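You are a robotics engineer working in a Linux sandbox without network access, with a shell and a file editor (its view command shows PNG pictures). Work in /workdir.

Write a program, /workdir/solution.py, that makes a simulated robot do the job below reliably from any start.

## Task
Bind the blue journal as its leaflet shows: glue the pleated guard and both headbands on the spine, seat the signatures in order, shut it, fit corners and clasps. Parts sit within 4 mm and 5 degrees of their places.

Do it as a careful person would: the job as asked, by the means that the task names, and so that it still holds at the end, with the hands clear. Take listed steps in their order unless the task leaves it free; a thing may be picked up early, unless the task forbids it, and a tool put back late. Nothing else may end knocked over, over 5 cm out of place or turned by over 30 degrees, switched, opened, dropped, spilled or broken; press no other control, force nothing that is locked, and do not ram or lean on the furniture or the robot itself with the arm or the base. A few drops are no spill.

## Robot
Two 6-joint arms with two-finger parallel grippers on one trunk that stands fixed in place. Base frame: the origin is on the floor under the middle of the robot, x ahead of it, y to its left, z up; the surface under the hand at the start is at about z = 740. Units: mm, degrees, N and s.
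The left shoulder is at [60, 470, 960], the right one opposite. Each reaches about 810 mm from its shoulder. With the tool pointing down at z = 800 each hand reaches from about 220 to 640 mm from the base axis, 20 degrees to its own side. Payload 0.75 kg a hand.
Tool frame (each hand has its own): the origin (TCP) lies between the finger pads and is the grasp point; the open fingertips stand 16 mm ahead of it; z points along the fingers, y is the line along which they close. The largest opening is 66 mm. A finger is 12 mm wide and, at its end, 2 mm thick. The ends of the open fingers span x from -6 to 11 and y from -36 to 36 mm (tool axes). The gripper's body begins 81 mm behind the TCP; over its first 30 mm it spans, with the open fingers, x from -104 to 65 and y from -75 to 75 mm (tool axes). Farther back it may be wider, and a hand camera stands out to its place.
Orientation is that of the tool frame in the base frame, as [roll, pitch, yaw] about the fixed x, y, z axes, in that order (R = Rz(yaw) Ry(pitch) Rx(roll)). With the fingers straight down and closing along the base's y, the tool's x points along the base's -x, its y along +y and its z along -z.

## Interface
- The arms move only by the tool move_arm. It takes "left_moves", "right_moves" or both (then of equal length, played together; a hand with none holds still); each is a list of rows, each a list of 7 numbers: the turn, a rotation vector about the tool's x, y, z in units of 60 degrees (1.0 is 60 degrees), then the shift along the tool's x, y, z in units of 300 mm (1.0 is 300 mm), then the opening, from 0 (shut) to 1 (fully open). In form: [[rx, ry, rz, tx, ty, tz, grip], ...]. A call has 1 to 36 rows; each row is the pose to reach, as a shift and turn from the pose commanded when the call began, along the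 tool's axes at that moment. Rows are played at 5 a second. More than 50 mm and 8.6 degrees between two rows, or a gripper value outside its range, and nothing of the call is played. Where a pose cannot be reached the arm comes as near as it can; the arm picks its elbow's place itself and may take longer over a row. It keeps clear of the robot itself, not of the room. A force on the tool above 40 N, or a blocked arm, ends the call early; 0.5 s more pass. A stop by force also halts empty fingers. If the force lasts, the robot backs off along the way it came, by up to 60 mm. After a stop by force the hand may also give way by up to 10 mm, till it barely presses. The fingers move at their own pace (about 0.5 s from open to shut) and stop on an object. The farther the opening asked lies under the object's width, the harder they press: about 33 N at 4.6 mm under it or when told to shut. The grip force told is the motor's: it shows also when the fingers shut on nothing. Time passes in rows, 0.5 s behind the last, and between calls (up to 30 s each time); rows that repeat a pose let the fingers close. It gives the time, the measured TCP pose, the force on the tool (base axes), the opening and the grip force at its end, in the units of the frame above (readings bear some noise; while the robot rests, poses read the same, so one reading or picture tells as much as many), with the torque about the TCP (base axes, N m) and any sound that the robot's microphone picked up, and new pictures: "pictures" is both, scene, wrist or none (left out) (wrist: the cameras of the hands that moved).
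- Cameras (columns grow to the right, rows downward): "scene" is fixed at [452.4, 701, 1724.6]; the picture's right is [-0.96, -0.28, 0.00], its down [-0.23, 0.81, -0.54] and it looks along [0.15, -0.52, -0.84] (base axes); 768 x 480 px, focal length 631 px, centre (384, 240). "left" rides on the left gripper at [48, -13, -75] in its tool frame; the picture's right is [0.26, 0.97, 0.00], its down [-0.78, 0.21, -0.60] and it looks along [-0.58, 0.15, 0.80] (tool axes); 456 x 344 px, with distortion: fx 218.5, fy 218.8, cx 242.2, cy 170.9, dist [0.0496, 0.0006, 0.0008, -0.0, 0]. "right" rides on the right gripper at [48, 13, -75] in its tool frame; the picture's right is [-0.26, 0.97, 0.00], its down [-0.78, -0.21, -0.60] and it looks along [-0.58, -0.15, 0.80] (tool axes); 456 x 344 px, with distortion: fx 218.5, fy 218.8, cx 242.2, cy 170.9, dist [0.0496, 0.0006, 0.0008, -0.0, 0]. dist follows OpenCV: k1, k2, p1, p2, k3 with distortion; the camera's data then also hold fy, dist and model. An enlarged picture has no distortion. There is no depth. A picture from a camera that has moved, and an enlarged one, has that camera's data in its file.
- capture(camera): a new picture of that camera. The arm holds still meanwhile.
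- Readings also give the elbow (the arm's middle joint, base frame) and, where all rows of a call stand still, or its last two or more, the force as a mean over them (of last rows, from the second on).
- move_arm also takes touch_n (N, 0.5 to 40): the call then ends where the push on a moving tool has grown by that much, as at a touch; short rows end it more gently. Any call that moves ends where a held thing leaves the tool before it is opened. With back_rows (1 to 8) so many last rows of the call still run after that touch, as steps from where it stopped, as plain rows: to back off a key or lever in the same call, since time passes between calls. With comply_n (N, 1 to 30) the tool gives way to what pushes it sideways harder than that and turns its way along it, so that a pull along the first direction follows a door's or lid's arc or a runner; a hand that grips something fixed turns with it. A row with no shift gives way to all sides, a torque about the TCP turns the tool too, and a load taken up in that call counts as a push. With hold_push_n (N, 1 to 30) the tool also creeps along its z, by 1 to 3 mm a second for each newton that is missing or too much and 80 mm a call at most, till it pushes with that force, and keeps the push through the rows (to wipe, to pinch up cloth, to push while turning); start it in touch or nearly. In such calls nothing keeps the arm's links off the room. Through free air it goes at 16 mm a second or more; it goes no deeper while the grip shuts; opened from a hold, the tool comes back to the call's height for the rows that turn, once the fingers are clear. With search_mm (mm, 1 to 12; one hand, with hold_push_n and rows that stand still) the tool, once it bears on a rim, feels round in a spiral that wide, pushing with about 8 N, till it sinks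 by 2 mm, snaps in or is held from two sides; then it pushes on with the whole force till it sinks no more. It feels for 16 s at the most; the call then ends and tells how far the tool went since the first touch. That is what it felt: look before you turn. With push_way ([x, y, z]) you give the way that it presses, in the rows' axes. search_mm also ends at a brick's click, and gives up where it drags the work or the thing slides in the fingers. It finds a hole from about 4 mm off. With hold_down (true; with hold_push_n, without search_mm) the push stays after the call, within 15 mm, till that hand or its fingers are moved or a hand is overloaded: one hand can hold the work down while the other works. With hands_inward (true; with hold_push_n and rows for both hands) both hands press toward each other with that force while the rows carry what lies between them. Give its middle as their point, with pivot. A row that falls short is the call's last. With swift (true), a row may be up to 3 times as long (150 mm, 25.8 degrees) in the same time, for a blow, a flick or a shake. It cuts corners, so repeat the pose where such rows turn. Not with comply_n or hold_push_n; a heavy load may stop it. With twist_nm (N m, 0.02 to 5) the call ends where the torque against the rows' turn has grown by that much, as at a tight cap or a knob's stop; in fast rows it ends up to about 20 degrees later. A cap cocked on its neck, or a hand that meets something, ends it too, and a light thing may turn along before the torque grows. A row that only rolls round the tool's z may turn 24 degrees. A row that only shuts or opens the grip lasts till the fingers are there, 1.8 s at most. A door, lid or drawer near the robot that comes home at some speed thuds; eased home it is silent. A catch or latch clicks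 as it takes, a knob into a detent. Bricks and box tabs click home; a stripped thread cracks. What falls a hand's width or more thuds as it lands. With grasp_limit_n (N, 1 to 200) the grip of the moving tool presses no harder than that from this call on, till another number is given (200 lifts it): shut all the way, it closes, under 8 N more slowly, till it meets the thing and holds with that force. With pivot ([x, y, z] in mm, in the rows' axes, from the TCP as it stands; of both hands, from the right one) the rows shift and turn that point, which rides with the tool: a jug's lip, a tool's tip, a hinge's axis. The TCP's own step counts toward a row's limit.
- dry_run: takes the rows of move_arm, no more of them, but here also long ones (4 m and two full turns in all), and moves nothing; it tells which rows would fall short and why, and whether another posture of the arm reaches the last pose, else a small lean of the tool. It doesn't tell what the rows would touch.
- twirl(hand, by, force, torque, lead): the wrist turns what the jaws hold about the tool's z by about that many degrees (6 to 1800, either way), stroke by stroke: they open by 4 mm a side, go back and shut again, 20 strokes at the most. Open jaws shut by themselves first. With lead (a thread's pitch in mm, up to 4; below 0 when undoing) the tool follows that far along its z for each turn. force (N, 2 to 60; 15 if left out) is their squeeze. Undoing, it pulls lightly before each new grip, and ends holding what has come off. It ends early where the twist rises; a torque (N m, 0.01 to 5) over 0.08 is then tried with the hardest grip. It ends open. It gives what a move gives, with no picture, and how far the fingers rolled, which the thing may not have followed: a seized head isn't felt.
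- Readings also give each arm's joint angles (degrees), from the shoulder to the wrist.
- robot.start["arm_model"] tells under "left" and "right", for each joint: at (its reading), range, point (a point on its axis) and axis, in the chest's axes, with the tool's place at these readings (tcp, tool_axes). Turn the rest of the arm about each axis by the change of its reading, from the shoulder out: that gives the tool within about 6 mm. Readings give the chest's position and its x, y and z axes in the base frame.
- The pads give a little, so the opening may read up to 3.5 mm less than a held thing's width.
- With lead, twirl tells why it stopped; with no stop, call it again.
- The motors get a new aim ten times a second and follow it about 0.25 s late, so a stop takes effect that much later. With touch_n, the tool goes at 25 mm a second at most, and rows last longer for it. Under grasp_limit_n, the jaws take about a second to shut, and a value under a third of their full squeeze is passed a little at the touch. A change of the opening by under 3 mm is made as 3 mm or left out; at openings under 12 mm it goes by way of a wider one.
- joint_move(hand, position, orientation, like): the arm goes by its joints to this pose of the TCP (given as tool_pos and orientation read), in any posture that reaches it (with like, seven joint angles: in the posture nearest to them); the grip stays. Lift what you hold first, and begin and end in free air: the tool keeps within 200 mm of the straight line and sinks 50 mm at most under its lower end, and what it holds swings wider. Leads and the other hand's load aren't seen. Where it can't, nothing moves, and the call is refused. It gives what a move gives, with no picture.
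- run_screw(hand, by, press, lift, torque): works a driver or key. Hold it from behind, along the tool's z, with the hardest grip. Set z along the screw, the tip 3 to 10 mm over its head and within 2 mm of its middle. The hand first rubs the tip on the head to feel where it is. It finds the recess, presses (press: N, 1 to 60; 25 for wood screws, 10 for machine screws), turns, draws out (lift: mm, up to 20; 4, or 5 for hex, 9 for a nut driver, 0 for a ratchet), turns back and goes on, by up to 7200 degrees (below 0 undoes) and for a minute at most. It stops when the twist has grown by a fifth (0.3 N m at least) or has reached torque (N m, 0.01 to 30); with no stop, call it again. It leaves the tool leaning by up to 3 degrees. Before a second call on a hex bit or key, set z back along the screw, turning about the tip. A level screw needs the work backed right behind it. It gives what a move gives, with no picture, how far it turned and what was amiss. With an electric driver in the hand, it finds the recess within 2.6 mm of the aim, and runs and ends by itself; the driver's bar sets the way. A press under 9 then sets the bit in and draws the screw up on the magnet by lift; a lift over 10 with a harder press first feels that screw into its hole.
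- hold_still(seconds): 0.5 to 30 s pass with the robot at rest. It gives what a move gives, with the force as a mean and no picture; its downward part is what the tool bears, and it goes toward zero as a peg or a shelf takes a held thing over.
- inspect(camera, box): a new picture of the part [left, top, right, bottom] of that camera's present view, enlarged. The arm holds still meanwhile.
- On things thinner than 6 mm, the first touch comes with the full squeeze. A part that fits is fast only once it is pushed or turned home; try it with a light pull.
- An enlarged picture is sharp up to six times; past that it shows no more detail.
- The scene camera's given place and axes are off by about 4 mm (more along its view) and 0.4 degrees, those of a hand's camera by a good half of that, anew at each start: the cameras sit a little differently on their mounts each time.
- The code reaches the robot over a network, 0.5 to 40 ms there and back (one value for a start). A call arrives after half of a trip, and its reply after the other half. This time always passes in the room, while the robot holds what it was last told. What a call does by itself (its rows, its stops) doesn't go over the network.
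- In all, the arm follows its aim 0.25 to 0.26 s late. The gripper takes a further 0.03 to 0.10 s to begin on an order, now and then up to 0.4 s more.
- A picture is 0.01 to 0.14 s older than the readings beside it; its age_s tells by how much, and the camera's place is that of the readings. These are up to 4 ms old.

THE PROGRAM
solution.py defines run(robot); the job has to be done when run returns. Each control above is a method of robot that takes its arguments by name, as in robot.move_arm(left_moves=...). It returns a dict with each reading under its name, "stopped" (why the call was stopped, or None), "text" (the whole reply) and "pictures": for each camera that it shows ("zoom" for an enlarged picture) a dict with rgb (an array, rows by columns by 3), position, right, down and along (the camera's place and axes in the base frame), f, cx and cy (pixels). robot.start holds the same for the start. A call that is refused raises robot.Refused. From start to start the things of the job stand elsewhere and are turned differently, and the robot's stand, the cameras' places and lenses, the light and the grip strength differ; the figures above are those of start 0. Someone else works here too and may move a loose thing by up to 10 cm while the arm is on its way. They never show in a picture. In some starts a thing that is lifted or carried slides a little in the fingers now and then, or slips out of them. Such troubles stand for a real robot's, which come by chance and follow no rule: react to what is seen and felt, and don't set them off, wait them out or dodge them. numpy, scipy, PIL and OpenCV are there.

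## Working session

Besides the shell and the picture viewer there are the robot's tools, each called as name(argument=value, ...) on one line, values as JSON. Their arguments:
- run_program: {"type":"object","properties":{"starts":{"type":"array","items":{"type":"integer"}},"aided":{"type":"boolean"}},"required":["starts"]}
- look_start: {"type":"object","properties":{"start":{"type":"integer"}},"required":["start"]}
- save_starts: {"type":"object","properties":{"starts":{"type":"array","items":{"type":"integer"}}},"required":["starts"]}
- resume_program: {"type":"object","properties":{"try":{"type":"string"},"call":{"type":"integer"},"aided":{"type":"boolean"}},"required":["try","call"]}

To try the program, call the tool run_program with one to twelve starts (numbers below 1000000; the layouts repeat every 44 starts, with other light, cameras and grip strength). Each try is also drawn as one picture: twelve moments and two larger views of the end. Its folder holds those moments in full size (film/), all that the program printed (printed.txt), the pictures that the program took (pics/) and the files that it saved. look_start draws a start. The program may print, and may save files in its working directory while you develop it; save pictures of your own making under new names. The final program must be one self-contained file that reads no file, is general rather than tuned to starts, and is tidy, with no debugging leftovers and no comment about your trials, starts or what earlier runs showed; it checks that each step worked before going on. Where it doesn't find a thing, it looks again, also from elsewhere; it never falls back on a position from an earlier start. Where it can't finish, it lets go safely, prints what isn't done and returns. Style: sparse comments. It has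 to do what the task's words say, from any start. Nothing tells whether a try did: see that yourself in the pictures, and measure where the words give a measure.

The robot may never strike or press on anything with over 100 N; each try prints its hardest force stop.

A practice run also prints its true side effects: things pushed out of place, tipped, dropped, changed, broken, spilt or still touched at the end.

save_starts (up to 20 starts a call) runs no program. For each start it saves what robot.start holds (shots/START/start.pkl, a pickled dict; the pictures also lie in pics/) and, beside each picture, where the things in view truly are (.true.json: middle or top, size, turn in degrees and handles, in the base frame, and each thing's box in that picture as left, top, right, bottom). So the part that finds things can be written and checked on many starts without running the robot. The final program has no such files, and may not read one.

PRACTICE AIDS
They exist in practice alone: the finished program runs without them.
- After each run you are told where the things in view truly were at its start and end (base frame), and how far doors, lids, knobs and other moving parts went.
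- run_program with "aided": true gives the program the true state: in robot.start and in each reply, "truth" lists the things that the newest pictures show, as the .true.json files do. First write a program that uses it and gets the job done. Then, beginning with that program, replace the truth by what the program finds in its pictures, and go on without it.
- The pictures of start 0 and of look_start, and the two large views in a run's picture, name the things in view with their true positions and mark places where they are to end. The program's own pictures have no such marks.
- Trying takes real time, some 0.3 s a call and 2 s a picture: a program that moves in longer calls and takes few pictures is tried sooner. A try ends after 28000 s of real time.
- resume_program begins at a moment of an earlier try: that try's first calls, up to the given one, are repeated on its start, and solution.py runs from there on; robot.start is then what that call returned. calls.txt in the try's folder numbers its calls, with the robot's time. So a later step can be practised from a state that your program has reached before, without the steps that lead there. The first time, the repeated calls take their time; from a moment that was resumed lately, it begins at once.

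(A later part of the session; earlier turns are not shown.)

```bash
cd /workdir && cat x.py && wc -l solution.py src/*.py && diff -r src src_ctx13; ls -d runs/* 2>/dev/null | tail -5; ls
```

```text
LAST[0]=10
  2420 solution.py
    91 src/a_geom.py
   396 src/b_fit.py
    83 src/c_models.py
    45 src/d_kin.py
   279 src/e_hand.py
   253 src/f_bench.py
   276 src/g_find.py
   343 src/h_grasp.py
   528 src/i_job.py
  4714 total
diff -r src/i_job.py src_ctx13/i_job.py
258c258
<             """It drops the last bit, so that it lies flat when the glue takes; the arm is relaxed lest it creep on meanwhile."""
---
>             """It drops the last bit, so that it lies flat when the glue takes."""
261,264c261
<                 T = above(goal() @ inv(hand.held.local), 5)
<                 hand.settle(T, -7 * Z, tries=1)
<                 hand.relax()
<                 miss = gap_between(T, hand.tool.T)
---
>                 miss = hand.settle(above(goal() @ inv(hand.held.local), 5), -7 * Z, tries=1)
312,314c309
<         """One end goes into the pleat first and slides up to the guard's end wall; then the other end fits, too.
< 
<         If it lands on a fold, the next try keeps a little away from that side."""
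---
>         """One end goes into the pleat first and slides up to the guard's end wall; then the other end fits, too."""
317,318c312
<         slot = lambda x, z, tilt, y=0: guard.T @ pose([way * (73 + x), PITCH * (2 - k) + y, z], rot(way * tilt * Y)) @ pose(-way * 73 * X)
<         astray = lambda: apply(inv(slot(0, 0, 0)) @ signature.T, way * 73 * X)[1]
---
>         slot = lambda x, z, tilt: guard.T @ pose([way * (73 + x), PITCH * (2 - k), z], rot(way * tilt * Y)) @ pose(-way * 73 * X)
326,335c320,327
<             aside = 0
<             for _ in range(3):
<                 entry = lambda: slot(-3.5, 9.5, 3.5, aside)
<                 self.bring(hand, entry, 14, [guard] * (k == 0), np.array([0, 5.0, -6]))
<                 blocked = self.lower(hand, entry() @ inv(signature.local), 0) > 4 or abs(astray()) > PITCH / 2
<                 for waypoint in ((1, 9.5, 3.5), (1, 8, 0), (0.5, 5, 0)):
<                     if not blocked:
<                         hand.step(slot(*waypoint) @ inv(signature.local))
<                         blocked = hand.tool.p[2] - hand.meant[2, 3] > 4
<                 self.note('seat', None, part=signature, miss=gap_between(signature.T, slot(0, 4.3, 0)), astray=astray(), aside=aside)
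---
>             for last in (False, False, True):
>                 self.bring(hand, lambda: slot(-3.5, 9.5, 3.5), 14, [guard] * (k == 0), np.array([0, 5.0, -6]))
>                 for waypoint in ((-3.5, 9.5, 3.5), (1, 9.5, 3.5), (1, 8, 0), (0.5, 5, 0)):
>                     hand.step(slot(*waypoint) @ inv(signature.local))
>                     blocked = hand.tool.p[2] - hand.meant[2, 3] > 4
>                     if blocked:
>                         break
>                 self.note('seat', None, part=signature, miss=gap_between(signature.T, slot(0, 4.3, 0)))
338d329
<                 aside = -1.3 * np.sign(astray())
340,341c331,332
<             else:
<                 raise Trouble(f'the {signature.name} does not go in')
---
>                 if last:
>                     raise Trouble(f'the {signature.name} does not go in')
runs/064_start80
runs/064_start83
runs/064_start84
runs/064_start85
runs/064_start87
__pycache__
base0.py
build.sh
cal.pkl
ck.py
dbg.py
dbg_old.py
dev.py
e.py
e1.py
e10.py
e11.py
e12.py
e13.py
e14.py
e15.py
e2.py
e3.py
e4.py
e5.py
e6.py
e7.py
e8.py
e9.py
e_old.py
ed.py
final.py
fing.pkl
fitp.py
fm.pkl
kin.py
lg
lp
ltr
mont.py
o.txt
o1.txt
o_rows.npy
off.py
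p1.py
pics
probe.py
pv.py
rep.py
runs
shots
show.py
solution.py
solution_058.py
src
src_ctx11
src_ctx12
src_ctx13
src_ctx5
src_ctx6
src_ctx7
src_ctx8
src_ctx9
start0
t1.py
t10.py
t11.py
t12.py
t13.py
t14.py
t15.py
t16.py
t17.py
t18.py
t19.py
t2.py
t20.py
t21.py
t22.py
t23.py
t24.py
t25.py
t26.py
t27.py
t28.py
t29.py
t3.py
t30.py
t31.py
t32.py
t4.py
t40.py
t41.py
t42.py
t43.py
t44.py
t45.py
t46.py
t47.py
t48.py
t49.py
t5.py
t50.py
t51.py
t52.py
t53.py
t6.py
t60.py
t61.py
t62.py
t63.py
t7.py
t70.py
t71.py
t72.py
t73.py
t74.py
t75.py
t76.py
t77.py
t8.py
t80.py
t81.py
t82.py
t9.py
v
x.py
x_tug.py
```

```bash
cd /workdir && cat src/i_job.py
```

```text
# ---------------------------------------------------------------- the job

# The lines of glue for each place on the spine, and how far the bottle leans outward there to clear the guard.
BEADS = {'guard': [((-65, 8), (65, 8), 0), ((-65, -8), (65, -8), 0)],
         **{('band', way): [((81 * way, -13), (81 * way, 14), 25 * way)] for way in (1, -1)}}
OPEN_TIME = 250
# How far over its place a headband is at most meant to be let go, for the fingers to clear the guard.
BAND_DROP = {1: 5.5, -1: 3.5}
HALF_TURN = pose(R=rot(180 * Z))
WORKING_REACH = 560
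SHUT = 90.3
# Parts that may shift where they sit are too unsure to find a camera by.
NO_MARK = spread(1.2, 1)


def amiss(part, goals):
    """How far a part is from the nearest of its goals, in mm and degrees."""
    return min(((np.linalg.norm(part.middle - apply(T, part.shape.middle)), np.linalg.norm(gap_between(part.T, T)[3:]))
                for T in goals), key=sum)


class Job(Handler):
    def __init__(self, robot):
        super().__init__(robot)
        small = spread((0.7, 0.7, 0.3), 0.7)
        for y, (x, yaw) in product(STANDS, ((-140, 180), (-50, 0))):
            self.add('corner', CORNER, pose([x, y, 14], rot(yaw * Z)), small, spread(0.15, 0.3))
        self.bottle = self.add('glue bottle', BOTTLE, pose([*HOLDER, DECK + 12.3]), spread((0.7, 0.7, 0.3), (1, 1, 0.01)))
        self.signatures = [self.add(f'{colour} signature', SIGNATURES[colour], pose([-10, y, DECK]),
                                    spread((2, 0.6, 0.05), (3, 0.05, 0.4)), spread((0.4, 0.1, 0.02), (0.4, 0.01, 0.1)))
                           for colour, y in zip(ORDER, RACK)]
        self.home, self.upset, self.glued = None, False, {}
        self.fitted, self.flaws = {}, []

    def steps(self):
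        steps = [('finding the binding board', self.begin), ('tidying the parts', partial(self.attempt, self.tidy, 3)),
                 ('laying out guard and headbands', self.lay_out), ('the pleated guard', self.fit_guard)]
        steps += [('a headband', partial(self.fit_band, way)) for way in (1, -1)]
        steps += [(f'the {colour} signature', partial(self.seat, k)) for k, colour in enumerate(ORDER)]
        steps += [(f'shutting the {cover.name}', partial(self.shut, hand, cover)) for hand, cover in zip(self.hands, self.covers)]
        steps += [('squaring the boards', partial(self.square, 89.4))]
        steps += [('a clasp', partial(self.fit_clasp, x)) for x in (32, -32)]
        steps += [('a corner', partial(self.fit_corner, cover, way)) for cover in self.covers for way in (1, -1)]
        return steps + [('the last squaring of the boards', partial(self.square, 89))]

    # -- getting ready

    def begin(self):
        for hand in self.hands:
            hand.find_mount()
        self.find(self.board, self.marks(), 240, (-8, -4, 0, 4, 8))
        self.park()
        self.find_board(8, (0,))
        self.table.T = self.board.T
        self.read_rack(self.signatures)

    def tidy(self):
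        """Parts that would be pushed aside or be hard to get at once the binding board is moved go to free places on it.

        Those behind it can wait."""
        self.put_away()
        self.survey()
        for part in self.things():
            if part in self.parts and part.shape in LOOSE and part.parent is self.board:
                x = apply(part.local, part.shape.middle)[0]
                if not self.settled(part) or (x < -100 and self.cramped(part)):
                    self.rearrange(part, 12 if x > 100 else np.inf)

    def cramped(self, part):
        now, self.board.T = self.board.T, self.berth(self.right)
        plan = self.plan(self.right, part, [part.T])
        self.board.T = now
        return plan.awkwardness > 5

    def berth(self, hand):
        """A place for the binding board where the hand reaches the spine well."""
        if np.linalg.norm((self.board.p - shoulder(hand.side))[:2]) < WORKING_REACH + 22:
            return self.board.T
        x = max(self.table.p[0] - 115, 365)
        y = shoulder(1)[1] - np.sqrt(WORKING_REACH ** 2 - min(x - shoulder(1)[0], 480) ** 2)
        return pose([x, hand.side * y * (y > 20), LEVEL])

    def station(self, hand):
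        if not np.allclose(self.berth(hand), self.board.T):
            self.put_away()
            self.home = self.board.T if self.home is None else self.home
            self.drag(self.berth(hand))

    def spare(self, shape):
        """The parts of that kind that are not fitted yet; one that sits badly comes before the others."""
        parts = [part for part in self.of(shape) if part not in self.fitted.values()]
        return [part for part in parts if part.parent is self.spine] or parts

    def ready(self, shape, goals, count=1):
        """Plans, best first, to bring that many spare parts to one of the goals; awkward parts are laid down afresh."""
        for limit in (6, 9, np.inf, np.inf):
            self.need({shape} & set(LOOSE))
            plans = sorted(((self.plan(self.right, part, goals, yielding=self.covers * (shape is CLASP)), part) for part in self.spare(shape)),
                           key=lambda option: option[0].cost)[:count]
            awkward = [part for plan, part in plans if plan.awkwardness >= limit or (shape in LOOSE and part.R[2, 2] < 0.999)]
            if plans and not awkward:
                return plans
            if shape in LOOSE and not any(self.rearrange(part) for part in awkward) and limit > 6:
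                self.doubt(awkward[0])
        if shape in LOOSE:
            self.slide_back()
            self.tidy()
        raise Trouble('there is no way to take the part')

    def band_goals(self, way, up=0):
        """A headband stands against the guard's end."""
        x = 79.7 + max(way * sum(guard.local[0, 3] for guard in self.of(GUARD) if guard.parent is self.spine), 0)
        return [self.spine.T @ pose([way * x, 0, up]) @ turn for turn in (np.eye(4), HALF_TURN)]

    def guard_goals(self):
        return [self.spine.T, self.spine.T @ HALF_TURN]

    def lay_out(self):
        """Makes sure that guard and headbands can go straight on once the glue is laid."""
        self.station(self.right)
        self.put_away()
        self.need(LOOSE)
        self.ready(GUARD, self.guard_goals())
        dummy = Body('guard', GUARD, parent=self.spine)
        self.obstacles.append(dummy)
        try:
            self.ready(BAND, self.band_goals(1, BAND_DROP[1]))
            self.ready(BAND, self.band_goals(-1, BAND_DROP[-1]), 2)
        finally:
            self.obstacles.remove(dummy)

    # -- the steps

    def put_away(self, but=None):
        """Puts back what the hands hold, unless it is of that kind."""
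        for hand in self.hands:
            part = hand.held
            if part and part.shape is not but:
                self.set_down(hand, self.place_for(hand) if part.shape in LOOSE else part.origin, 40 if part is self.bottle else 24)

    def fetch(self, shape, goals):
        """Gets a part of that kind into the right hand; gives the index of the goal that suits the grip."""
        hand = self.right
        self.station(hand)
        self.put_away(but=shape)
        if hand.held:
            poses = [goal @ inv(hand.held.local) for goal in goals()]
            for k in np.argsort([strain(hand, T) for T in poses]):
                if strain(hand, poses[k]) < 40 and self.room(hand, poses[k], but=[hand.held] + self.covers, most=1) > -1:
                    return k
            self.put_away()
        plan, part = self.ready(shape, goals())[0]
        self.take(hand, part, plan.grip, *((15, 50) if shape is BOTTLE else ()))
        return plan.goal

    def glue_age(self, place):
        return self.right.reply['clock'] - min(self.glued.get(bead, -np.inf) for bead in BEADS[place])

    def glue(self, places):
        for bead in (bead for place in places for bead in BEADS[place]):
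            if self.right.reply['clock'] - self.glued.get(bead, -np.inf) > 70:
                for height in (1.5, 0.7, 0):
                    self.lay_bead(bead, height)
                    laid = self.right.reply['clock']
                    if self.shows_glue(bead):
                        break
                else:
                    self.flaws.append('the glue does not show everywhere')
                self.glued[bead] = laid
        self.put_away()

    def lay_bead(self, bead, height):
        hand, (A, B) = self.right, (np.r_[end, height] for end in bead[:2])
        turns, run = [rot(bead[2] * Y) @ rot(yaw * Z) for yaw in range(0, 360, 15)], 5 * unit(B - A)
        R = turns[self.fetch(BOTTLE, lambda: [self.spine.T @ pose(B, R) for R in turns])]
        self.bring(hand, lambda: self.spine.T @ pose(A - run, R), 5, self.of(GUARD) * bool(bead[2]), 1.5 * run - 7 * Z)
        at = lambda p: self.spine.T @ pose(p, R) @ inv(self.bottle.local)
        for p in (A - run / 2 + 2.5 * Z, A):
            hand.step(at(p))
            hand.adapt(0.4)
        for p in np.linspace(A, B, int(np.linalg.norm(B - A) / 17) + 2)[1:]:
            hand.line(at(p), 3)
            self.note('down', None, miss=np.r_[p[0] + p[1], hand.tool.p - hand.meant[:3, 3]])
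            hand.adapt(0.4)
        hand.shift(25 * Z, 8)
        self.travel(hand, self.hover(hand, at(B - 45 * Y), 35))

    def shows_glue(self, bead):
        """Whether the picture ripples along the bead, as it doesn't on bare paper."""
        def ripples(A, B, pieces):
            lines = np.linspace(A, B, int(2 * np.linalg.norm(B - A))) + np.outer([-2, 0, 2], np.cross(Z, unit(B - A)))[:, None]
            blue = np.log(view.sample(view.project(apply(self.spine.T, lines))[0])[..., 2] + 14)
            return sorted(piece.mean(1).max() for piece in np.array_split(np.abs(blue - cv2.blur(blue, (15, 1))), pieces, 1))

        A, B = (np.r_[end, 1] for end in bead[:2])
        bare = np.array([(A + B) / 2 * [0.7, 0, 0] + [x, 37, 0] for x in (-20, 20)])
        eyes = self.watch(self.right, apply(self.spine.T, (A + B) / 2), self.right.meant, 70 + 1.3 * max(bead[2], 0))
        spots = [apply(self.spine.T, np.vstack([A, B, bare])), self.bottle.corners]
        view, pieces = self.see(eyes[::-1], self.bottle, [self.spine], spots).views[1], 2 if bead[2] else 5
        self.note('glue', view, bead=1000 * np.array(ripples(A, B, pieces)), bare=1000 * np.array(ripples(*bare, 3)))
        return ripples(A, B, pieces)[(pieces - 1) // 2] > 2 * ripples(*bare, 3)[1] + 0.003

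    def fit(self, place, shape, goals, put_on, also=(), drop=0):
        """Fits a part of that kind at one of the goals, which are one and the same place turned about.

        put_on(goal, tries) brings it to where it can be let go, drop over the goal, and tells whether that worked."""
        hand, glued = self.right, place in BEADS
        if place not in self.fitted:
            if glued and self.glue_age(place) > OPEN_TIME - 75:
                self.glue([other for other in BEADS if other not in self.fitted and (other == 'guard') == (place == 'guard')])
            k = self.fetch(shape, lambda: [above(T, drop) for T in goals()])
            part, goal = hand.held, lambda: goals()[k]
            for tries in range(3):
                if put_on(goal, tries):
                    break
                hand.shift(((goal() @ inv(part.local))[2, 3] + 32 - hand.meant[2, 3]) * Z, 5)
            else:
                raise Trouble(f'the {part.name} did not go on')
            if glued and self.glue_age(place) > OPEN_TIME:
                raise Trouble('the glue has stood too long')
            self.note('letgo', None, part=part, miss=gap_between(part.T, goal()), age=self.glue_age(place) if glued else 0)
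            self.spine.cov = self.spine.cov + FLAT * (shape is BAND)
            self.fitted[place] = part
            self.release(hand, self.spine)
            part.T = nudge(goal(), gap_between(part.T, goal()) * [1, 1, 0, 0, 0, 1])
        self.verify(place, goals, also)

    def verify(self, place, goals, also):
        """Looks at how a part sits, and from elsewhere if it seems not to. One that is stuck nearly right has to stay."""
        hand, part, glued = self.right, self.fitted[place], place in BEADS
        landed, tilt = part.local, 0.3 if glued else 1.5
        part.play, part.stray = spread((0.2, 0.2, 0.05), (0.03, 0.03, 0.2)), spread(4, 10)
        for yaw in (70, 35):
            part.local, part.cov = landed, spread((1, 1, 0.6), (tilt, tilt, 1))
            eyes = self.watch(hand, part.middle, hand.meant, yaw)
            seen = self.look(eyes, [part, self.spine, *also], close_ups(part.shape, [part.T])).share(part)
            mm, degrees = amiss(part, goals())
            self.note('fitted', None, part=part, share=seen, mm=mm, degrees=degrees)
            if part.shape is not GUARD:
                part.cov = NO_MARK
            if seen > 0.3 and mm < 3.7 and degrees < (8 if part.shape is CORNER else 4.7):
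                return
            hand.line(self.hover(hand, hand.meant, 25), 10)
        if glued and seen > 0.3 and mm < 8 and degrees < 30:
            return self.flaws.append(f'the {part.name} is not quite in its place')
        del self.fitted[place]
        if seen <= 0.3:
            part.attach(self.board)
            self.doubt(part)
        raise Trouble(f'the {part.name} does not sit right')

    def fit_guard(self):
        hand = self.right

        def put_on(goal, tries):
            """It drops the last bit, so that it lies flat when the glue takes; the arm is relaxed lest it creep on meanwhile."""
            self.bring(hand, goal, 11)
            for limit in np.linspace(0.4, 1, 6) + tries / 2:
                T = above(goal() @ inv(hand.held.local), 5)
                hand.settle(T, -7 * Z, tries=1)
                hand.relax()
                miss = gap_between(T, hand.tool.T)
                self.note('down', None, miss=np.r_[limit, -miss[:3]])
                if np.linalg.norm(miss * [0.5, 1, 0.2, 0.3, 0.3, 0.6]) < limit:
                    return True
            return False

        self.fit('guard', GUARD, self.guard_goals, put_on, drop=5)
        guard = self.fitted['guard']
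        if abs(heading(guard.local)) > 90:
            guard.local = guard.local @ HALF_TURN
        guard.play, guard.stray = spread(0.03, 0.03), spread(1, 1)

    def fit_band(self, way):
        hand, guards = self.right, self.of(GUARD)

        def put_on(goal, tries):
            """It comes down as low as the fingers clear the guard, and a little off that; touching it, it would tip when let go."""
            outward = way * self.spine.R[:, 0]
            at = lambda: pose(np.clip(1 + way * guards[0].local[0, 3], 0, 1) * outward) @ goal() @ inv(hand.held.local)
            self.bring(hand, lambda: pose(2.5 * outward) @ goal(), 21, guards)
            drop = next((up for up in np.arange(4, 7.5, 0.5) if self.room(hand, above(at(), up), but=[hand.held], most=1) > 0.1), 7.5)
            return self.lower(hand, at(), drop) < 4 and self.edge_over(hand, at()) < (1.4, 2, np.inf)[tries]

        self.fit(('band', way), BAND, lambda: self.band_goals(way), put_on, guards, BAND_DROP[way])

    def slip_on(self, goal, tries, up, cover=None, aside=0 * X):
        """Lowers a corner over that board's edge, or a clasp over both; it draws what it holds upright on the way."""
        hand = self.right
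        target = lambda: pose((1 + 0.6 * tries) * aside) @ goal()
        self.bring(hand, target, up, self.covers)
        for board in [cover] if cover else self.covers:
            self.swung(board, SHUT if cover else max(self.angle(board), SHUT))
        return self.lower(hand, target() @ inv(hand.held.local), 0) < 5 + 2 * tries

    def fore_edge(self):
        return np.mean([apply(cover.T, [0, 112.3, -2]) for cover in self.covers], 0)

    def fit_clasp(self, x):
        goals = lambda: [pose(self.fore_edge(), self.spine.R) @ pose(x * X) @ turn for turn in (np.eye(4), HALF_TURN)]
        self.fit(('clasp', x), CLASP, goals, partial(self.slip_on, up=24), self.covers)

    def fit_corner(self, cover, way):
        """It is kept a little off the board's end, where it would jam."""
        place = pose([85 * way, 112, -2], rot(-90 * X) @ rot(90 * (1 - way) * Z))
        self.fit((cover, way), CORNER, lambda: [cover.T @ place], partial(self.slip_on, up=28, cover=cover, aside=way * cover.R[:, 0]), self.covers)
        self.fitted[cover, way].attach(cover)

    def seat(self, k):
        """One end goes into the pleat first and slides up to the guard's end wall; then the other end fits, too.

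        If it lands on a fold, the next try keeps a little away from that side."""
        hand, signature, guard = self.left, self.signatures[k], self.fitted['guard']
        way = 1 if self.spine.local[0, 3] < 0 else -1
        slot = lambda x, z, tilt, y=0: guard.T @ pose([way * (73 + x), PITCH * (2 - k) + y, z], rot(way * tilt * Y)) @ pose(-way * 73 * X)
        astray = lambda: apply(inv(slot(0, 0, 0)) @ signature.T, way * 73 * X)[1]
        self.station(hand)
        if signature not in self.fitted:
            if hand.held is not signature:
                plan = self.plan(hand, signature, [slot(0, 6, 2)], lift=45)
                if plan.grip is None:
                    raise Trouble(f'there is no way to take the {signature.name}')
                self.take(hand, signature, plan.grip)
            aside = 0
            for _ in range(3):
                entry = lambda: slot(-3.5, 9.5, 3.5, aside)
                self.bring(hand, entry, 14, [guard] * (k == 0), np.array([0, 5.0, -6]))
                blocked = self.lower(hand, entry() @ inv(signature.local), 0) > 4 or abs(astray()) > PITCH / 2
                for waypoint in ((1, 9.5, 3.5), (1, 8, 0), (0.5, 5, 0)):
                    if not blocked:
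                        hand.step(slot(*waypoint) @ inv(signature.local))
                        blocked = hand.tool.p[2] - hand.meant[2, 3] > 4
                self.note('seat', None, part=signature, miss=gap_between(signature.T, slot(0, 4.3, 0)), astray=astray(), aside=aside)
                if not blocked:
                    break
                aside = -1.3 * np.sign(astray())
                hand.shift(25 * Z, 6)
            else:
                raise Trouble(f'the {signature.name} does not go in')
            self.fitted[signature] = signature
            self.release(hand, guard)
            signature.cov = spread(1, (3, 1, 1))
        eyes = self.watch(hand, signature.middle, hand.meant)
        fit = self.look(eyes, [signature, self.spine], [signature.corners])
        signature.cov = NO_MARK
        mm, degrees = amiss(signature, [slot(0, 4.3, 0)])
        self.note('seated', None, part=signature, share=fit.share(signature), mm=mm, degrees=degrees, d=gap_between(signature.T, slot(0, 4.3, 0)))
        if mm > 4 or degrees > 5 or fit.share(signature) < 0.3:
            del self.fitted[signature]
            raise Trouble(f'the {signature.name} does not sit right')

    def hinge(self, cover):
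        return pose(R=rot(180 * self.covers.index(cover) * Z)) @ pose(23 * Y)

    def angle(self, cover):
        return rotvec((inv(self.hinge(cover)) @ cover.local)[:3, :3])[0]

    def swung(self, cover, angle):
        cover.cov = cover.cov + cover.play * min((angle - self.angle(cover)) ** 2 / 2, 4)
        cover.local = self.hinge(cover) @ pose(R=rot(angle * X))

    def shut(self, hand, cover):
        """The lower finger of the open hand goes under the board's edge as a ramp and lifts it round."""
        def at(angle, manner, back=0, under=0):
            x, yaw, slope, roll = manner
            R = rot(yaw * hand.side * Z) @ rot(slope * X) @ np.c_[-X, -Z, -Y] @ rot(roll * Z)
            tip = np.array([PINCH[0], -33 * np.sign(R[2, 1]), 16])
            p = rot(angle * X) @ [x * hand.side, 112 if angle < slope else 94, -4] + 18 * R[:, 2] * (angle < slope)
            return self.spine.T @ self.hinge(cover) @ pose(p - R @ tip - back * R[:, 2] - under * Z, R)

        def cost(manner):
            ease = min(hand.ease(at(angle, manner)) for angle in (0, 30, 60, 90))
            room = min(self.room(hand, at(first, manner, back, 3), 66) for back in (0, 15, 30))
            return 80 / max(ease, 0.01) + 3 / max(room, 0.01) + abs(manner[0]) / 30 + manner[1] / 20

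        self.station(hand)
        first = min(max(self.angle(cover), 0), 80)
        manner = min(product((0, -20, -50, 20), (0, 15), (35, 40, 45), (0, 180)), key=cost)
        self.note('shut', None, manner=manner, cost=cost(manner))
        if self.apart(hand, at(90, manner)) < APART:
            self.travel(hand.mate, self.parking(hand.mate, [0]))
        hand.jaws(66)
        self.travel(hand, above(at(first, manner, 35, 3), 30))
        if self.measure_angle(hand, cover) < first - 5 or first + 5 < self.angle(cover) < 80:
            raise Trouble(f'the {cover.name} has swung')
        hand.settle(at(first, manner, 30, 3), tries=2)
        hand.line(at(first, manner, 0, 3), 5)
        out = self.spine.R[:, 1] * hand.side
        for angles in np.array_split(np.linspace(first, 90, int((90 - first) / 2.5) + 2), 3):
            hand.follow([hand.joints_for(at(angle, manner)) for angle in angles])
        hand.step(at(SHUT + 0.3, manner))
        hand.shift(25 * out, 4)
        hand.shift(30 * Z)
        self.swung(cover, 89)
        if self.measure_angle(hand, cover) < 86:
            raise Trouble(f'the {cover.name} is not upright')

    def square(self, least):
        """Boards that lean outward, under that angle, are pressed upright between the fingers."""
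        self.station(self.right)
        for slack in (0, 0.4, 1):
            for hand, cover, angle in zip(self.hands, self.covers, self.sight_boards()):
                if angle < 87.8 and ('clasp', 32) not in self.fitted:
                    self.shut(hand, cover)
            if all(self.angle(cover) > least - slack for cover in self.covers):
                return
            self.press_boards(self.right)
        raise Trouble('the boards do not stay upright')

    def sight_boards(self):
        """Their angles, seen from the end of the journal."""
        T = self.viewpoint(self.right, apply(self.spine.T, [-85, 0, 50]), 190, 45, 0)
        if T is None:
            raise Trouble('the end of the journal cannot be seen')
        self.travel(self.right, T)
        for body in [self.spine] + self.covers:
            body.cov = body.cov + 3 * body.play
        self.look([self.right], [self.spine] + self.covers, [apply(self.spine.T, box((-85, -60), 35, (-6, 116)))])
        self.note('square', None, angles=[self.angle(cover) for cover in self.covers])
        return [self.angle(cover) for cover in self.covers]

    def press_boards(self, hand):
        grip = self.plan(hand, self.spine, [self.spine.T], [Hold((0, 0, 107), Y, 54, 0)], yielding=self.covers).grip
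        if grip is None:
            raise Trouble('there is no way to take the boards')
        at = lambda up: over(self.spine.T @ grip.pose, up)
        hand.jaws(66)
        eyes = self.approach(hand, self.hover(hand, at(0), 30), at(0)[:3, 3], at(0))
        hand.settle(at(20), tries=1)
        self.look(eyes, self.covers, [at(0)[:3, 3] + box(45, 45, 25)])
        hand.settle(pose((self.fore_edge() - self.spine.p) * [1, 1, 0]) @ at(20))
        if self.lower(hand, at(0), 0) < 5:
            for gap in (62, 58.3, 54.6):
                hand.jaws(gap)
        self.note('pressed', None, miss=gap_between(hand.tool.T, at(0)), gap=hand.gap)
        hand.jaws(66)
        hand.line(self.hover(hand, at(0), 35), 6)
        for cover in self.covers:
            self.swung(cover, max(self.angle(cover), SHUT))

    def measure_angle(self, hand, cover):
        fit = self.look([hand], [cover, self.spine], [cover.corners])
        options = [(fit.share(cover), cover.local)]
        for angle in range(0, 96, 4) if fit.share(cover) < 0.45 else ():
            cover.local = self.hinge(cover) @ pose(R=rot(angle * X))
            prior = cover.T, 9 * turned(cover.play, self.spine.R)
            options.append((refine(fit.views, [cover], self.everything(), {cover: prior}).share() - 0.1, cover.local))
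        cover.local = max(options, key=lambda option: option[0])[1]
        self.note('cover', None, share=fit.share(cover), angle=self.angle(cover))
        return self.angle(cover)

    # -- when things go wrong, and at the end

    def withdraw(self, hand):
        """Up and away from the bench, wherever things may now be."""
        if hand.dropped:
            part, hand.held = hand.held, None
            part.attach(self.board)
            if part.shape not in LOOSE:
                part.local, (part.cov, part.play), part.stray = part.origin, part.seating, spread(6, 8)
            self.doubt(part)
        if not hand.held and hand.grip == 0:
            hand.relax()
            hand.jaws(hand.gap + 7)
        hand.step(hand.tool.T)
        if self.bottom(hand, hand.tool.T) < self.top() + 20:
            hand.line(self.hover(hand, hand.meant, 45), 8)
            hand.line(self.raised(hand, hand.meant, self.top() + 25), 18)

    def recover(self):
        for hand in self.hands:
            self.withdraw(hand)
        self.park()
        before, lay, case = self.board.T, self.spine.local, [b for b in self.things() if b.rides(self.spine)]
        self.find_board(130, range(-21, 22, 3), case)
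        if np.abs(gap_between(self.board.T, before)).max() > 5:
            self.unsettle()
        self.find(self.spine, case, 110, range(-30, 31, 5))
        if np.abs(gap_between(self.spine.local, lay)).max() < 3:
            self.spine.local = lay
        self.spine.cov = self.spine.cov + self.spine.play
        self.upset = False

    def attempt(self, step, tries=5):
        for _ in range(tries):
            try:
                if self.upset:
                    self.recover()
                step()
                return True
            except (Trouble, self.robot.Refused, ValueError, LookupError) as trouble:
                print(f'Trouble: {trouble}')
                self.upset = True
        return False

    def slide_back(self):
        self.put_away()
        if self.home is not None and np.abs(gap_between(self.home, self.board.T)).max() > 15:
            self.drag(self.home)

    def let_go(self):
        """The last resort: what a hand still holds is lowered where it was taken."""
        for hand in self.hands:
            if hand.held:
                T = self.board.T @ hand.held.taken
                self.travel(hand, self.hover(hand, T, 40))
                self.lower(hand, T, 0)
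                self.release(hand, self.board)

    def work(self):
        steps, undone = self.steps(), []
        for k, (_, step) in enumerate(steps):
            if not self.attempt(step):
                undone = [name for name, _ in steps[k:]]
                break
        if not self.attempt(self.slide_back, 3):
            undone.append('putting things back')
            self.upset = False
            self.attempt(self.let_go, 2)
        self.attempt(self.park, 2)
        undone += self.flaws
        print('Not done: ' + '; '.join(undone) if undone else 'The journal is bound.')


def run(robot):
    Job(robot).work()
```

```bash
cd /workdir && cat src/e_hand.py; cat t82.py; cat t81.py; cat build.sh; tail -30 solution.py
```

```text
# ---------------------------------------------------------------- one arm with its camera

HUB = np.array([450.0, 0.0, 800.0])
DRIFT = spread(0.8, 0.2)
SAG = np.array([0, -1.25, -0.45, 0, 0, 0])
FRICTION = np.array([0.18, 0.9, 0.25, 0.08, 0.08, 0.2])
SLACK = np.array([0.03, 0.1, 0.05, 0.05, 0.05, 0.05])
PINCH = np.array([3.85, 0, 11.0])
PLAY = np.array([0.3, 0.3, 0.3, 0.4, 0.4, 0.5])
LOWEST, HIGHEST = np.array([-170, -90, 5, -165, 16, -170]), np.array([170, 68, 170, 165, 122, 170])


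class Trouble(Exception):
    pass


def picture_pose(picture):
    axes = np.array([picture['right'], picture['down'], picture['along']]).T
    return pose(picture['position'], Rotation.from_matrix(axes).as_matrix())


def between(A, B, t):
    return nudge(A, t * gap_between(B, A))


class Hand:
    """Keeps the tool's true pose from the motor readings and a running calibration."""

    def __init__(self, robot, name):
        self.robot, self.name, self.side = robot, name, SIDE[name]
        self.tool = Frame()
        self.camera = Frame(parent=self.tool)
        self.fingers = [Body('finger', shape, parent=self.tool) for shape in FINGERS]
        self.palm = Body('palm', palm_shape(self.side), parent=self.tool)
        self.limbs = [Body('arm', LIMB), Body('arm', LIMB)]
        # Joint offsets, error of the base, and what neither explains.
        self.state = np.zeros(18)
        self.cov = np.zeros((18, 18))
        self.cov[:6, :6] = np.diag(np.square([2.0, 1.0, 1.0, 4.0, 2.0, 3.0]))
        self.cov[6:12, 6:12], self.cov[12:, 12:] = spread(7, 0.5), DRIFT
        self.leads = np.array([SAG - FRICTION, SAG + FRICTION])
        self.way, self.run, self.practised = np.zeros((3, 6), int)
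        self.q = self.mate = self.held = self.held_gap = None
        self.grip, self.adrift = 1.0, True
        self.update(robot.start)
        self.camera.local = inv(self.told) @ picture_pose(robot.start['pictures'][name])
        self.goal, self.order = self.q, self.q + SAG
        self.aim = forward(self.side, self.order)[0]

    def read(self, reply):
        self.update(reply)
        self.mate.update(reply)

    def update(self, reply):
        get = lambda key: np.array(reply[f'{self.name}_{key}'], float)
        self.reply, self.gap = reply, float(get('finger_gap'))
        self.told = pose(get('tool_pos'), Rotation.from_euler('xyz', get('orientation'), degrees=True).as_matrix())
        q = np.delete(get('joint angles'), 2)
        T, J = forward(self.side, q)
        q = q + np.linalg.solve(J.T @ J + np.eye(6), J.T @ gap_between(self.told, T))
        if self.q is not None:
            moved = np.abs(q - self.q).max()
            keep = np.exp(-moved / 25 - 0.03 * (moved > 0.08))
            self.state[12:] *= keep
            self.cov[12:] *= keep
            self.cov[:, 12:] *= keep
            self.cov[12:, 12:] += (1 - keep ** 2) * DRIFT
        self.q = q
        self.tool.T = self.true_pose(q)
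        for finger, way in zip(self.fingers, (1, -1)):
            finger.local = pose(way * self.gap / 2 * Y)
        self.limbs[0].T, self.limbs[1].T = limbs(self.side, q)

    def base(self):
        return nudge(pose(HUB), self.state[6:12]) @ pose(-HUB)

    def true_pose(self, q):
        return nudge(self.base() @ forward(self.side, q + self.state[:6])[0], self.state[12:])

    def joints_for(self, T):
        return inverse(self.side, inv(self.base()) @ nudge(T, -self.state[12:])) - self.state[:6]

    def ease(self, T):
        """How far a pose is from the ends of the arm's reach, in mm or degrees; below 0 it can't be reached."""
        q = self.joints_for(T)
        return min(598 - stretch(self.side, inv(self.base()) @ T), 2 * (q - LOWEST).min(), 2 * (HIGHEST - q).min())

    def leeway(self, T, gap):
        """How far the gripper stays from where the robot would stop it: its trunk, the arm's foot and the upper arm."""
        q = self.joints_for(T)
        p = np.vstack([apply(P, shape.corners) for shape, P in self.solids(forward(self.side, q)[0], gap)])
        foot, upper = p - shoulder(self.side), apply(inv(limbs(self.side, q)[0]), p)
        beyond = np.array([(p[:, 0] - 180, p[:, 2] - 841), (np.hypot(*foot.T[:2]) - 117, foot[:, 2] + 63),
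                           (np.hypot(*upper.T[:2]) - 56, upper[:, 2] - UPPER)])
        return np.linalg.norm(beyond.clip(0), axis=1).min()

    def sensitivity(self):
        return np.hstack([forward(self.side, self.q + self.state[:6])[1], carry(self.tool.p - HUB), np.eye(6)])

    def prior(self):
        H = self.sensitivity()
        return self.true_pose(self.q), H @ self.cov @ H.T

    def learn(self, T, cov):
        """Takes over a pose of the tool that was fitted from self.prior()."""
        H, before = self.sensitivity(), self.prior()[1]
        gain = self.cov @ H.T @ np.linalg.inv(before)
        for _ in range(3):
            self.state += gain @ gap_between(T, self.true_pose(self.q))
        self.cov = self.cov - gain @ (before - cov) @ gain.T
        self.tool.T = self.true_pose(self.q)

    def solids(self, T, gap):
        """The gripper at that pose and opening, for clearance()."""
        return [(shape, T @ pose(way * gap / 2 * Y)) for shape, way in zip(FINGERS, (1, -1))] + [(self.palm.shape, T)]

    def send(self, order):
        """A joint move; it ends more exactly than rows do and makes the commanded pose a known one."""
        aim = forward(self.side, order)[0]
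        angles = Rotation.from_matrix(aim[:3, :3]).as_euler('xyz', degrees=True)
        try:
            self.read(self.robot.joint_move(hand=self.name, position=aim[:3, 3].tolist(), orientation=angles.tolist(),
                                            like=np.insert(order, 2, 0).tolist()))
        except self.robot.Refused:
            return play({self: [order]})
        self.order, self.aim, self.adrift = order, aim, False
        return self.check()

    @property
    def dropped(self):
        return self.held is not None and self.gap < self.held_gap - 2

    def check(self, may_touch=False):
        """Whether the last call ran to its end; raises Trouble where it ended badly."""
        stopped = self.reply['stopped']
        cut = bool(stopped) or 'out of reach' in self.reply['text']
        if cut:
            self.goal, self.order, self.adrift = self.q, self.q + self.lead, True
            self.aim = forward(self.side, self.order)[0]
        if self.dropped:
            raise Trouble(f'the {self.held.name} slipped from the fingers')
        if stopped and not may_touch:
            raise Trouble(f'the {self.name} arm was stopped: {stopped}')
        return not cut

    def orders(self, path):
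        """Commands for a path of joint angles; each joint is led by what sag and friction hold back in its direction."""
        last, orders = self.goal, []
        for q in path:
            going = np.abs(q - last) > SLACK
            way = np.where(going, q > last, self.way)
            self.run = np.where(way == self.way, self.run, 0) + np.abs(q - last) * going
            before, self.way, last = self.lead, way, np.where(going, q, last)
            if not orders:
                orders.append(self.goal + 0.15 * before + 0.85 * self.lead)
            orders.append(q + self.lead)
        self.goal = path[-1]
        return orders

    @property
    def lead(self):
        return self.leads[self.way, np.arange(6)]

    def adapt(self, gain):
        """Corrects the leads by the miss of a move that ended in free air."""
        weight = np.array([1, 1, 1, 2.5, 2.5, 2.5])
        J = forward(self.side, self.q)[1] * weight[:, None] * (self.run > 0.2)
        change = np.linalg.solve(J.T @ J + 2 * np.eye(6), J.T @ (weight * gap_between(self.meant, self.tool.T)))
        change *= gain / max(np.abs(change).max(), 1)
        self.leads += 0.35 * change
        self.leads[self.way, np.arange(6)] += 0.65 * change

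    def arc(self, A, B, speed=30):
        """Joint angles from A to B, by the joints."""
        a, b = self.joints_for(A), self.joints_for(B)
        n = int(max(np.linalg.norm(B[:3, 3] - A[:3, 3]) / speed, np.abs(b - a).max() / 6)) + 2
        t = np.linspace(0, 1, n + 1)[1:]
        return list(a + np.outer(0.5 * t + 0.5 * t * t * (3 - 2 * t), b - a))

    def straight(self, A, B, speed):
        """Joint angles from A to B, on a straight line."""
        d = gap_between(B, A)
        n = int(max(np.linalg.norm(d[:3]) / speed, np.linalg.norm(d[3:]) / 5)) + 1
        return [self.joints_for(between(A, B, (k + 1) / n)) for k in range(n)]

    @property
    def meant(self):
        """Where the last motion was meant to end."""
        return self.true_pose(self.goal)

    def follow(self, path, **options):
        return play({self: self.orders(path)}, **options)

    def line(self, T, speed=12, **options):
        return self.follow(self.straight(self.meant, T, speed), **options)

    def shift(self, d, speed=12, **options):
        return self.line(pose(d) @ self.meant, speed, **options)

    def step(self, T):
        """A short, exact move; joints that turn back take up their friction first."""
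        lead = self.lead
        ready, order = self.orders([self.joints_for(T)])
        if np.abs(self.lead - lead)[:3].max() > 0.6:
            self.send(ready)
        return self.send(order)

    def settle(self, T, run=-12 * Z, tolerance=0.6, tries=4):
        """Comes to T along the vector run; where it misses, it goes back and allows for the miss."""
        for _ in range(tries):
            goal = self.joints_for(T)
            way = goal - self.joints_for(pose(-run) @ T)
            start = goal - np.where(way > 0, 1, -1) * np.maximum(np.abs(way), PLAY)
            self.follow(list(np.linspace(self.goal, start, int(np.abs(start - self.goal).max() / 0.8) + 3)[1:]))
            self.adapt(0.2)
            self.step(T)
            self.adapt(0.9 if np.abs(goal - self.practised).max() > 3 else 0.55)
            self.practised = goal
            miss = gap_between(T, self.tool.T)
            if np.linalg.norm(np.r_[miss[:3] - 0.6 * unit(run) * (miss[:3] @ unit(run)), 0.4 * miss[3:]]) < tolerance:
                break
        return miss

    def relax(self):
        """Takes the command back to where the arm stands, so that it no longer presses."""
        self.goal, self.run = self.q, np.zeros(6)
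        return play({self: [self.q + self.leads.mean(0)] * 2})

    def jaws(self, gap, **options):
        self.grip = float(np.clip(gap / 66, 0, 1))
        return play({self: [self.order] * (6 if options else 3)}, **options)

    def find_mount(self):
        """Finds how the camera sits on the hand from the outline of the fingers."""
        prior = self.camera.T, spread(2.5, 0.25)
        views = [self.picture()] + [self.picture(apply(f.T, box(14, 14, (0, 16)))) for f in self.fingers]
        search(views[:1], self.fingers, self.fingers, self.camera, prior[1])
        return refine(views, self.fingers, self.fingers, {self.camera: prior}).share()

    def picture(self, points=None, margin=8):
        """An enlarged view that holds the points, or the whole view."""
        given = self.robot.start['pictures'][self.name]
        return zoomed(self.robot, self.name, given, self.camera, points, margin)


def play(orders, **options):
    """Sends joint commands {hand: list}, all of one length, as rows; False if the robot ended the call early."""
    hands = list(orders)
    poses, last = [], np.array([h.order for h in hands])
    for step in np.stack(list(orders.values()), 1):
        d = np.array([gap_between(forward(h.side, a)[0], forward(h.side, b)[0]) for h, a, b in zip(hands, step, last)])
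        n = int(max(np.linalg.norm(d[:, :3], axis=1).max() / 42, np.linalg.norm(d[:, 3:], axis=1).max() / 7.5,
                    np.abs(step - last).max() / 9)) + 1
        poses += [[forward(h.side, q)[0] for h, q in zip(hands, last + (step - last) * (k + 1) / n)] for k in range(n)]
        last = step
    for part in np.array_split(np.array(poses), (len(poses) + 21) // 22):
        rows = {h.name + '_moves': [[*(rotvec(D[:3, :3]) / 60).tolist(), *(D[:3, 3] / 300).tolist(), h.grip]
                                    for D in inv(h.aim) @ part[:, k]] for k, h in enumerate(hands)}
        hands[0].read(hands[0].robot.move_arm(**rows, **options))
        for k, h in enumerate(hands):
            h.aim, h.order = part[-1, k], last[k]
        if not all([h.check('touch_n' in options) for h in hands]):
            return False
    return True


def zoomed(robot, name, given, camera, points, margin):
    size = np.array(given['rgb'].shape[1::-1], float)
    middle, half = size / 2, size / 2
    if points is not None:
        v = apply(inv(camera.T), points)
        uv = np.array([given['cx'], given['cy']]) + given['f'] * v[:, :2] / np.maximum(v[:, 2:], 20)
        low, high = np.clip(uv.min(0) - margin, 0, size), np.clip(uv.max(0) + margin, 0, size)
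        half = size / 2 * np.clip(((high - low) / size).max(), 1 / 6, 1)
        middle = np.clip((low + high) / 2, half, size - half)
    box_ = [int(round(a)) for a in (*(middle - half), *(middle + half))]
    return View(robot.inspect(camera=name, box=box_)['pictures']['zoom'], camera)
import glob,re,sys,numpy as np,collections
np.set_printoptions(precision=1,suppress=True,linewidth=190)
D=collections.defaultdict(list)
vec=lambda l:np.array([float(x) for x in re.search(r'\[(.*?)\]',l).group(1).split()])
for f in sorted(sum((glob.glob(f'runs/{a}_start*/log.txt') for a in sys.argv[1:]),[])):
    L=open(f).readlines()
    for i,l in enumerate(L):
        if l.startswith('  opened') and 'what=' in L[i-1]:
            w=re.search(r'what=(\S+)',L[i-1]).group(1);D[w].append(vec(l))
            if w=='guard' and 'letgo' in L[i-1]:
                g=[x for x in L[i:i+4] if 'pleated guard' in x and 'look' in x][0]
                print(f[5:-8],vec(L[i-1]),vec(l),vec(g.split('pleated guard')[1]))
for k,v in D.items(): print(k,len(v),np.mean(v,0),np.std(v,0))
import glob,re,sys,numpy as np
np.set_printoptions(precision=1,suppress=True,linewidth=190)
rows=[]
vec=lambda l:np.array([float(x) for x in re.search(r'miss=\[(.*?)\]',l).group(1).split()])
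for f in sorted(sum((glob.glob(f'runs/{a}_start*/log.txt') for a in sys.argv[1:]),[])):
    step=None
    for l in open(f):
        m=re.match(r'== (\d+)',l)
        if m: step=int(m.group(1))
        if l.startswith('  bring') and 'signature' in l: b=vec(l);tilt=float(re.search(r'est=\[.*?\]\[\S+ (\S+)\]',l).group(1)) if 'est=' in l else np.nan
        if l.startswith('  seat ') and not np.isnan(tilt):
            s=vec(l);way=np.sign(tilt);tab=24*(step-8);w=np.radians(b[3:])
            lead,trail=(-(b[1]+w[2]*(u*73-tab)+100*w[0]) for u in(way,-way))
            rows.append((step,way,lead,trail,s[2]>4,f[5:-8],b))
for way in(1,-1):
  for st in range(6,11):
    r=[x for x in rows if x[0]==st and x[1]==way];a=np.array([x[2] for x in r])
    print(way,st,len(r),'lead mean %.1f sd %.1f'%(a.mean(),a.std()),'blocked:',[round(float(x[2]),1) for x in r if x[4]])
a=np.array([x[2] for x in rows]);print(np.percentile(a,[1,5,25,50,75,95,99]))
print(np.mean([x[6] for x in rows],0),np.std([x[6] for x in rows],0))
#!/bin/bash
cd /workdir; cat src/[a-y]_*.py "$@" > solution.py; python3 -m py_compile solution.py
    class U(pickle.Unpickler):
        def persistent_load(s,k): return globals()[k[6:]] if k.startswith('class:') else d[k]
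    b=object.__new__(Job);b.__dict__,p.start,p.n,extra=U(open('/workdir/runs/'+path,'rb')).load();b.left.read(robot.start) if 'left_tool_pos' in robot.start else 0;return b
_steps=Job.steps;FIRST=[0];LAST=[99]
def _logged(b):
    def wrap(k,name,step):
        def go():
            TAG[0]=str(k);save(b,f'{k}_{b.robot.n}');print(f"== {k} {name} call {b.robot.n} clock {b.left.reply['clock']:.0f} cpu {time.process_time():.0f}")
            try: step()
            except Trouble as e: print('  at',' < '.join(f'{x.name}:{x.lineno}' for x in traceback.extract_tb(e.__traceback__)[:0:-1][:6]));keep('trouble',b.scene_view(),b);raise
            if k==1: print('  parts',*[brief(b,p)+';' for p in b.parts if p.shape in LOOSE])
        return go
    return [(n,wrap(k,n,s)) for k,(n,s) in enumerate(_steps(b))][FIRST[0]:LAST[0]+1]
Job.steps=_logged
def verdict(b):
    """true end state relative to the case"""
    T=alltruth(b.robot);pickle.dump(T,open('truth.pkl','wb'))
    for t in T: print('  T',t['name'],t['centre'],t.get('yaw'),t.get('tilt'),t.get('now',''))
def finish(b):
    try:
        b.work();print(f"== end clock {b.left.reply['clock']:.0f} cpu {time.process_time():.0f}")
        keep('end',b.scene_view(apply(b.spine.T,box(90,40,(0,120)))),b)
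        if AIDED[0]: verdict(b)
    except Exception: print(traceback.format_exc());raise
    finally: dump()
AIDED=[0]
def run(robot):
    AIDED[0]='truth' in robot.start
    finish(Job(Proxy(robot)))
LAST[0]=10
```

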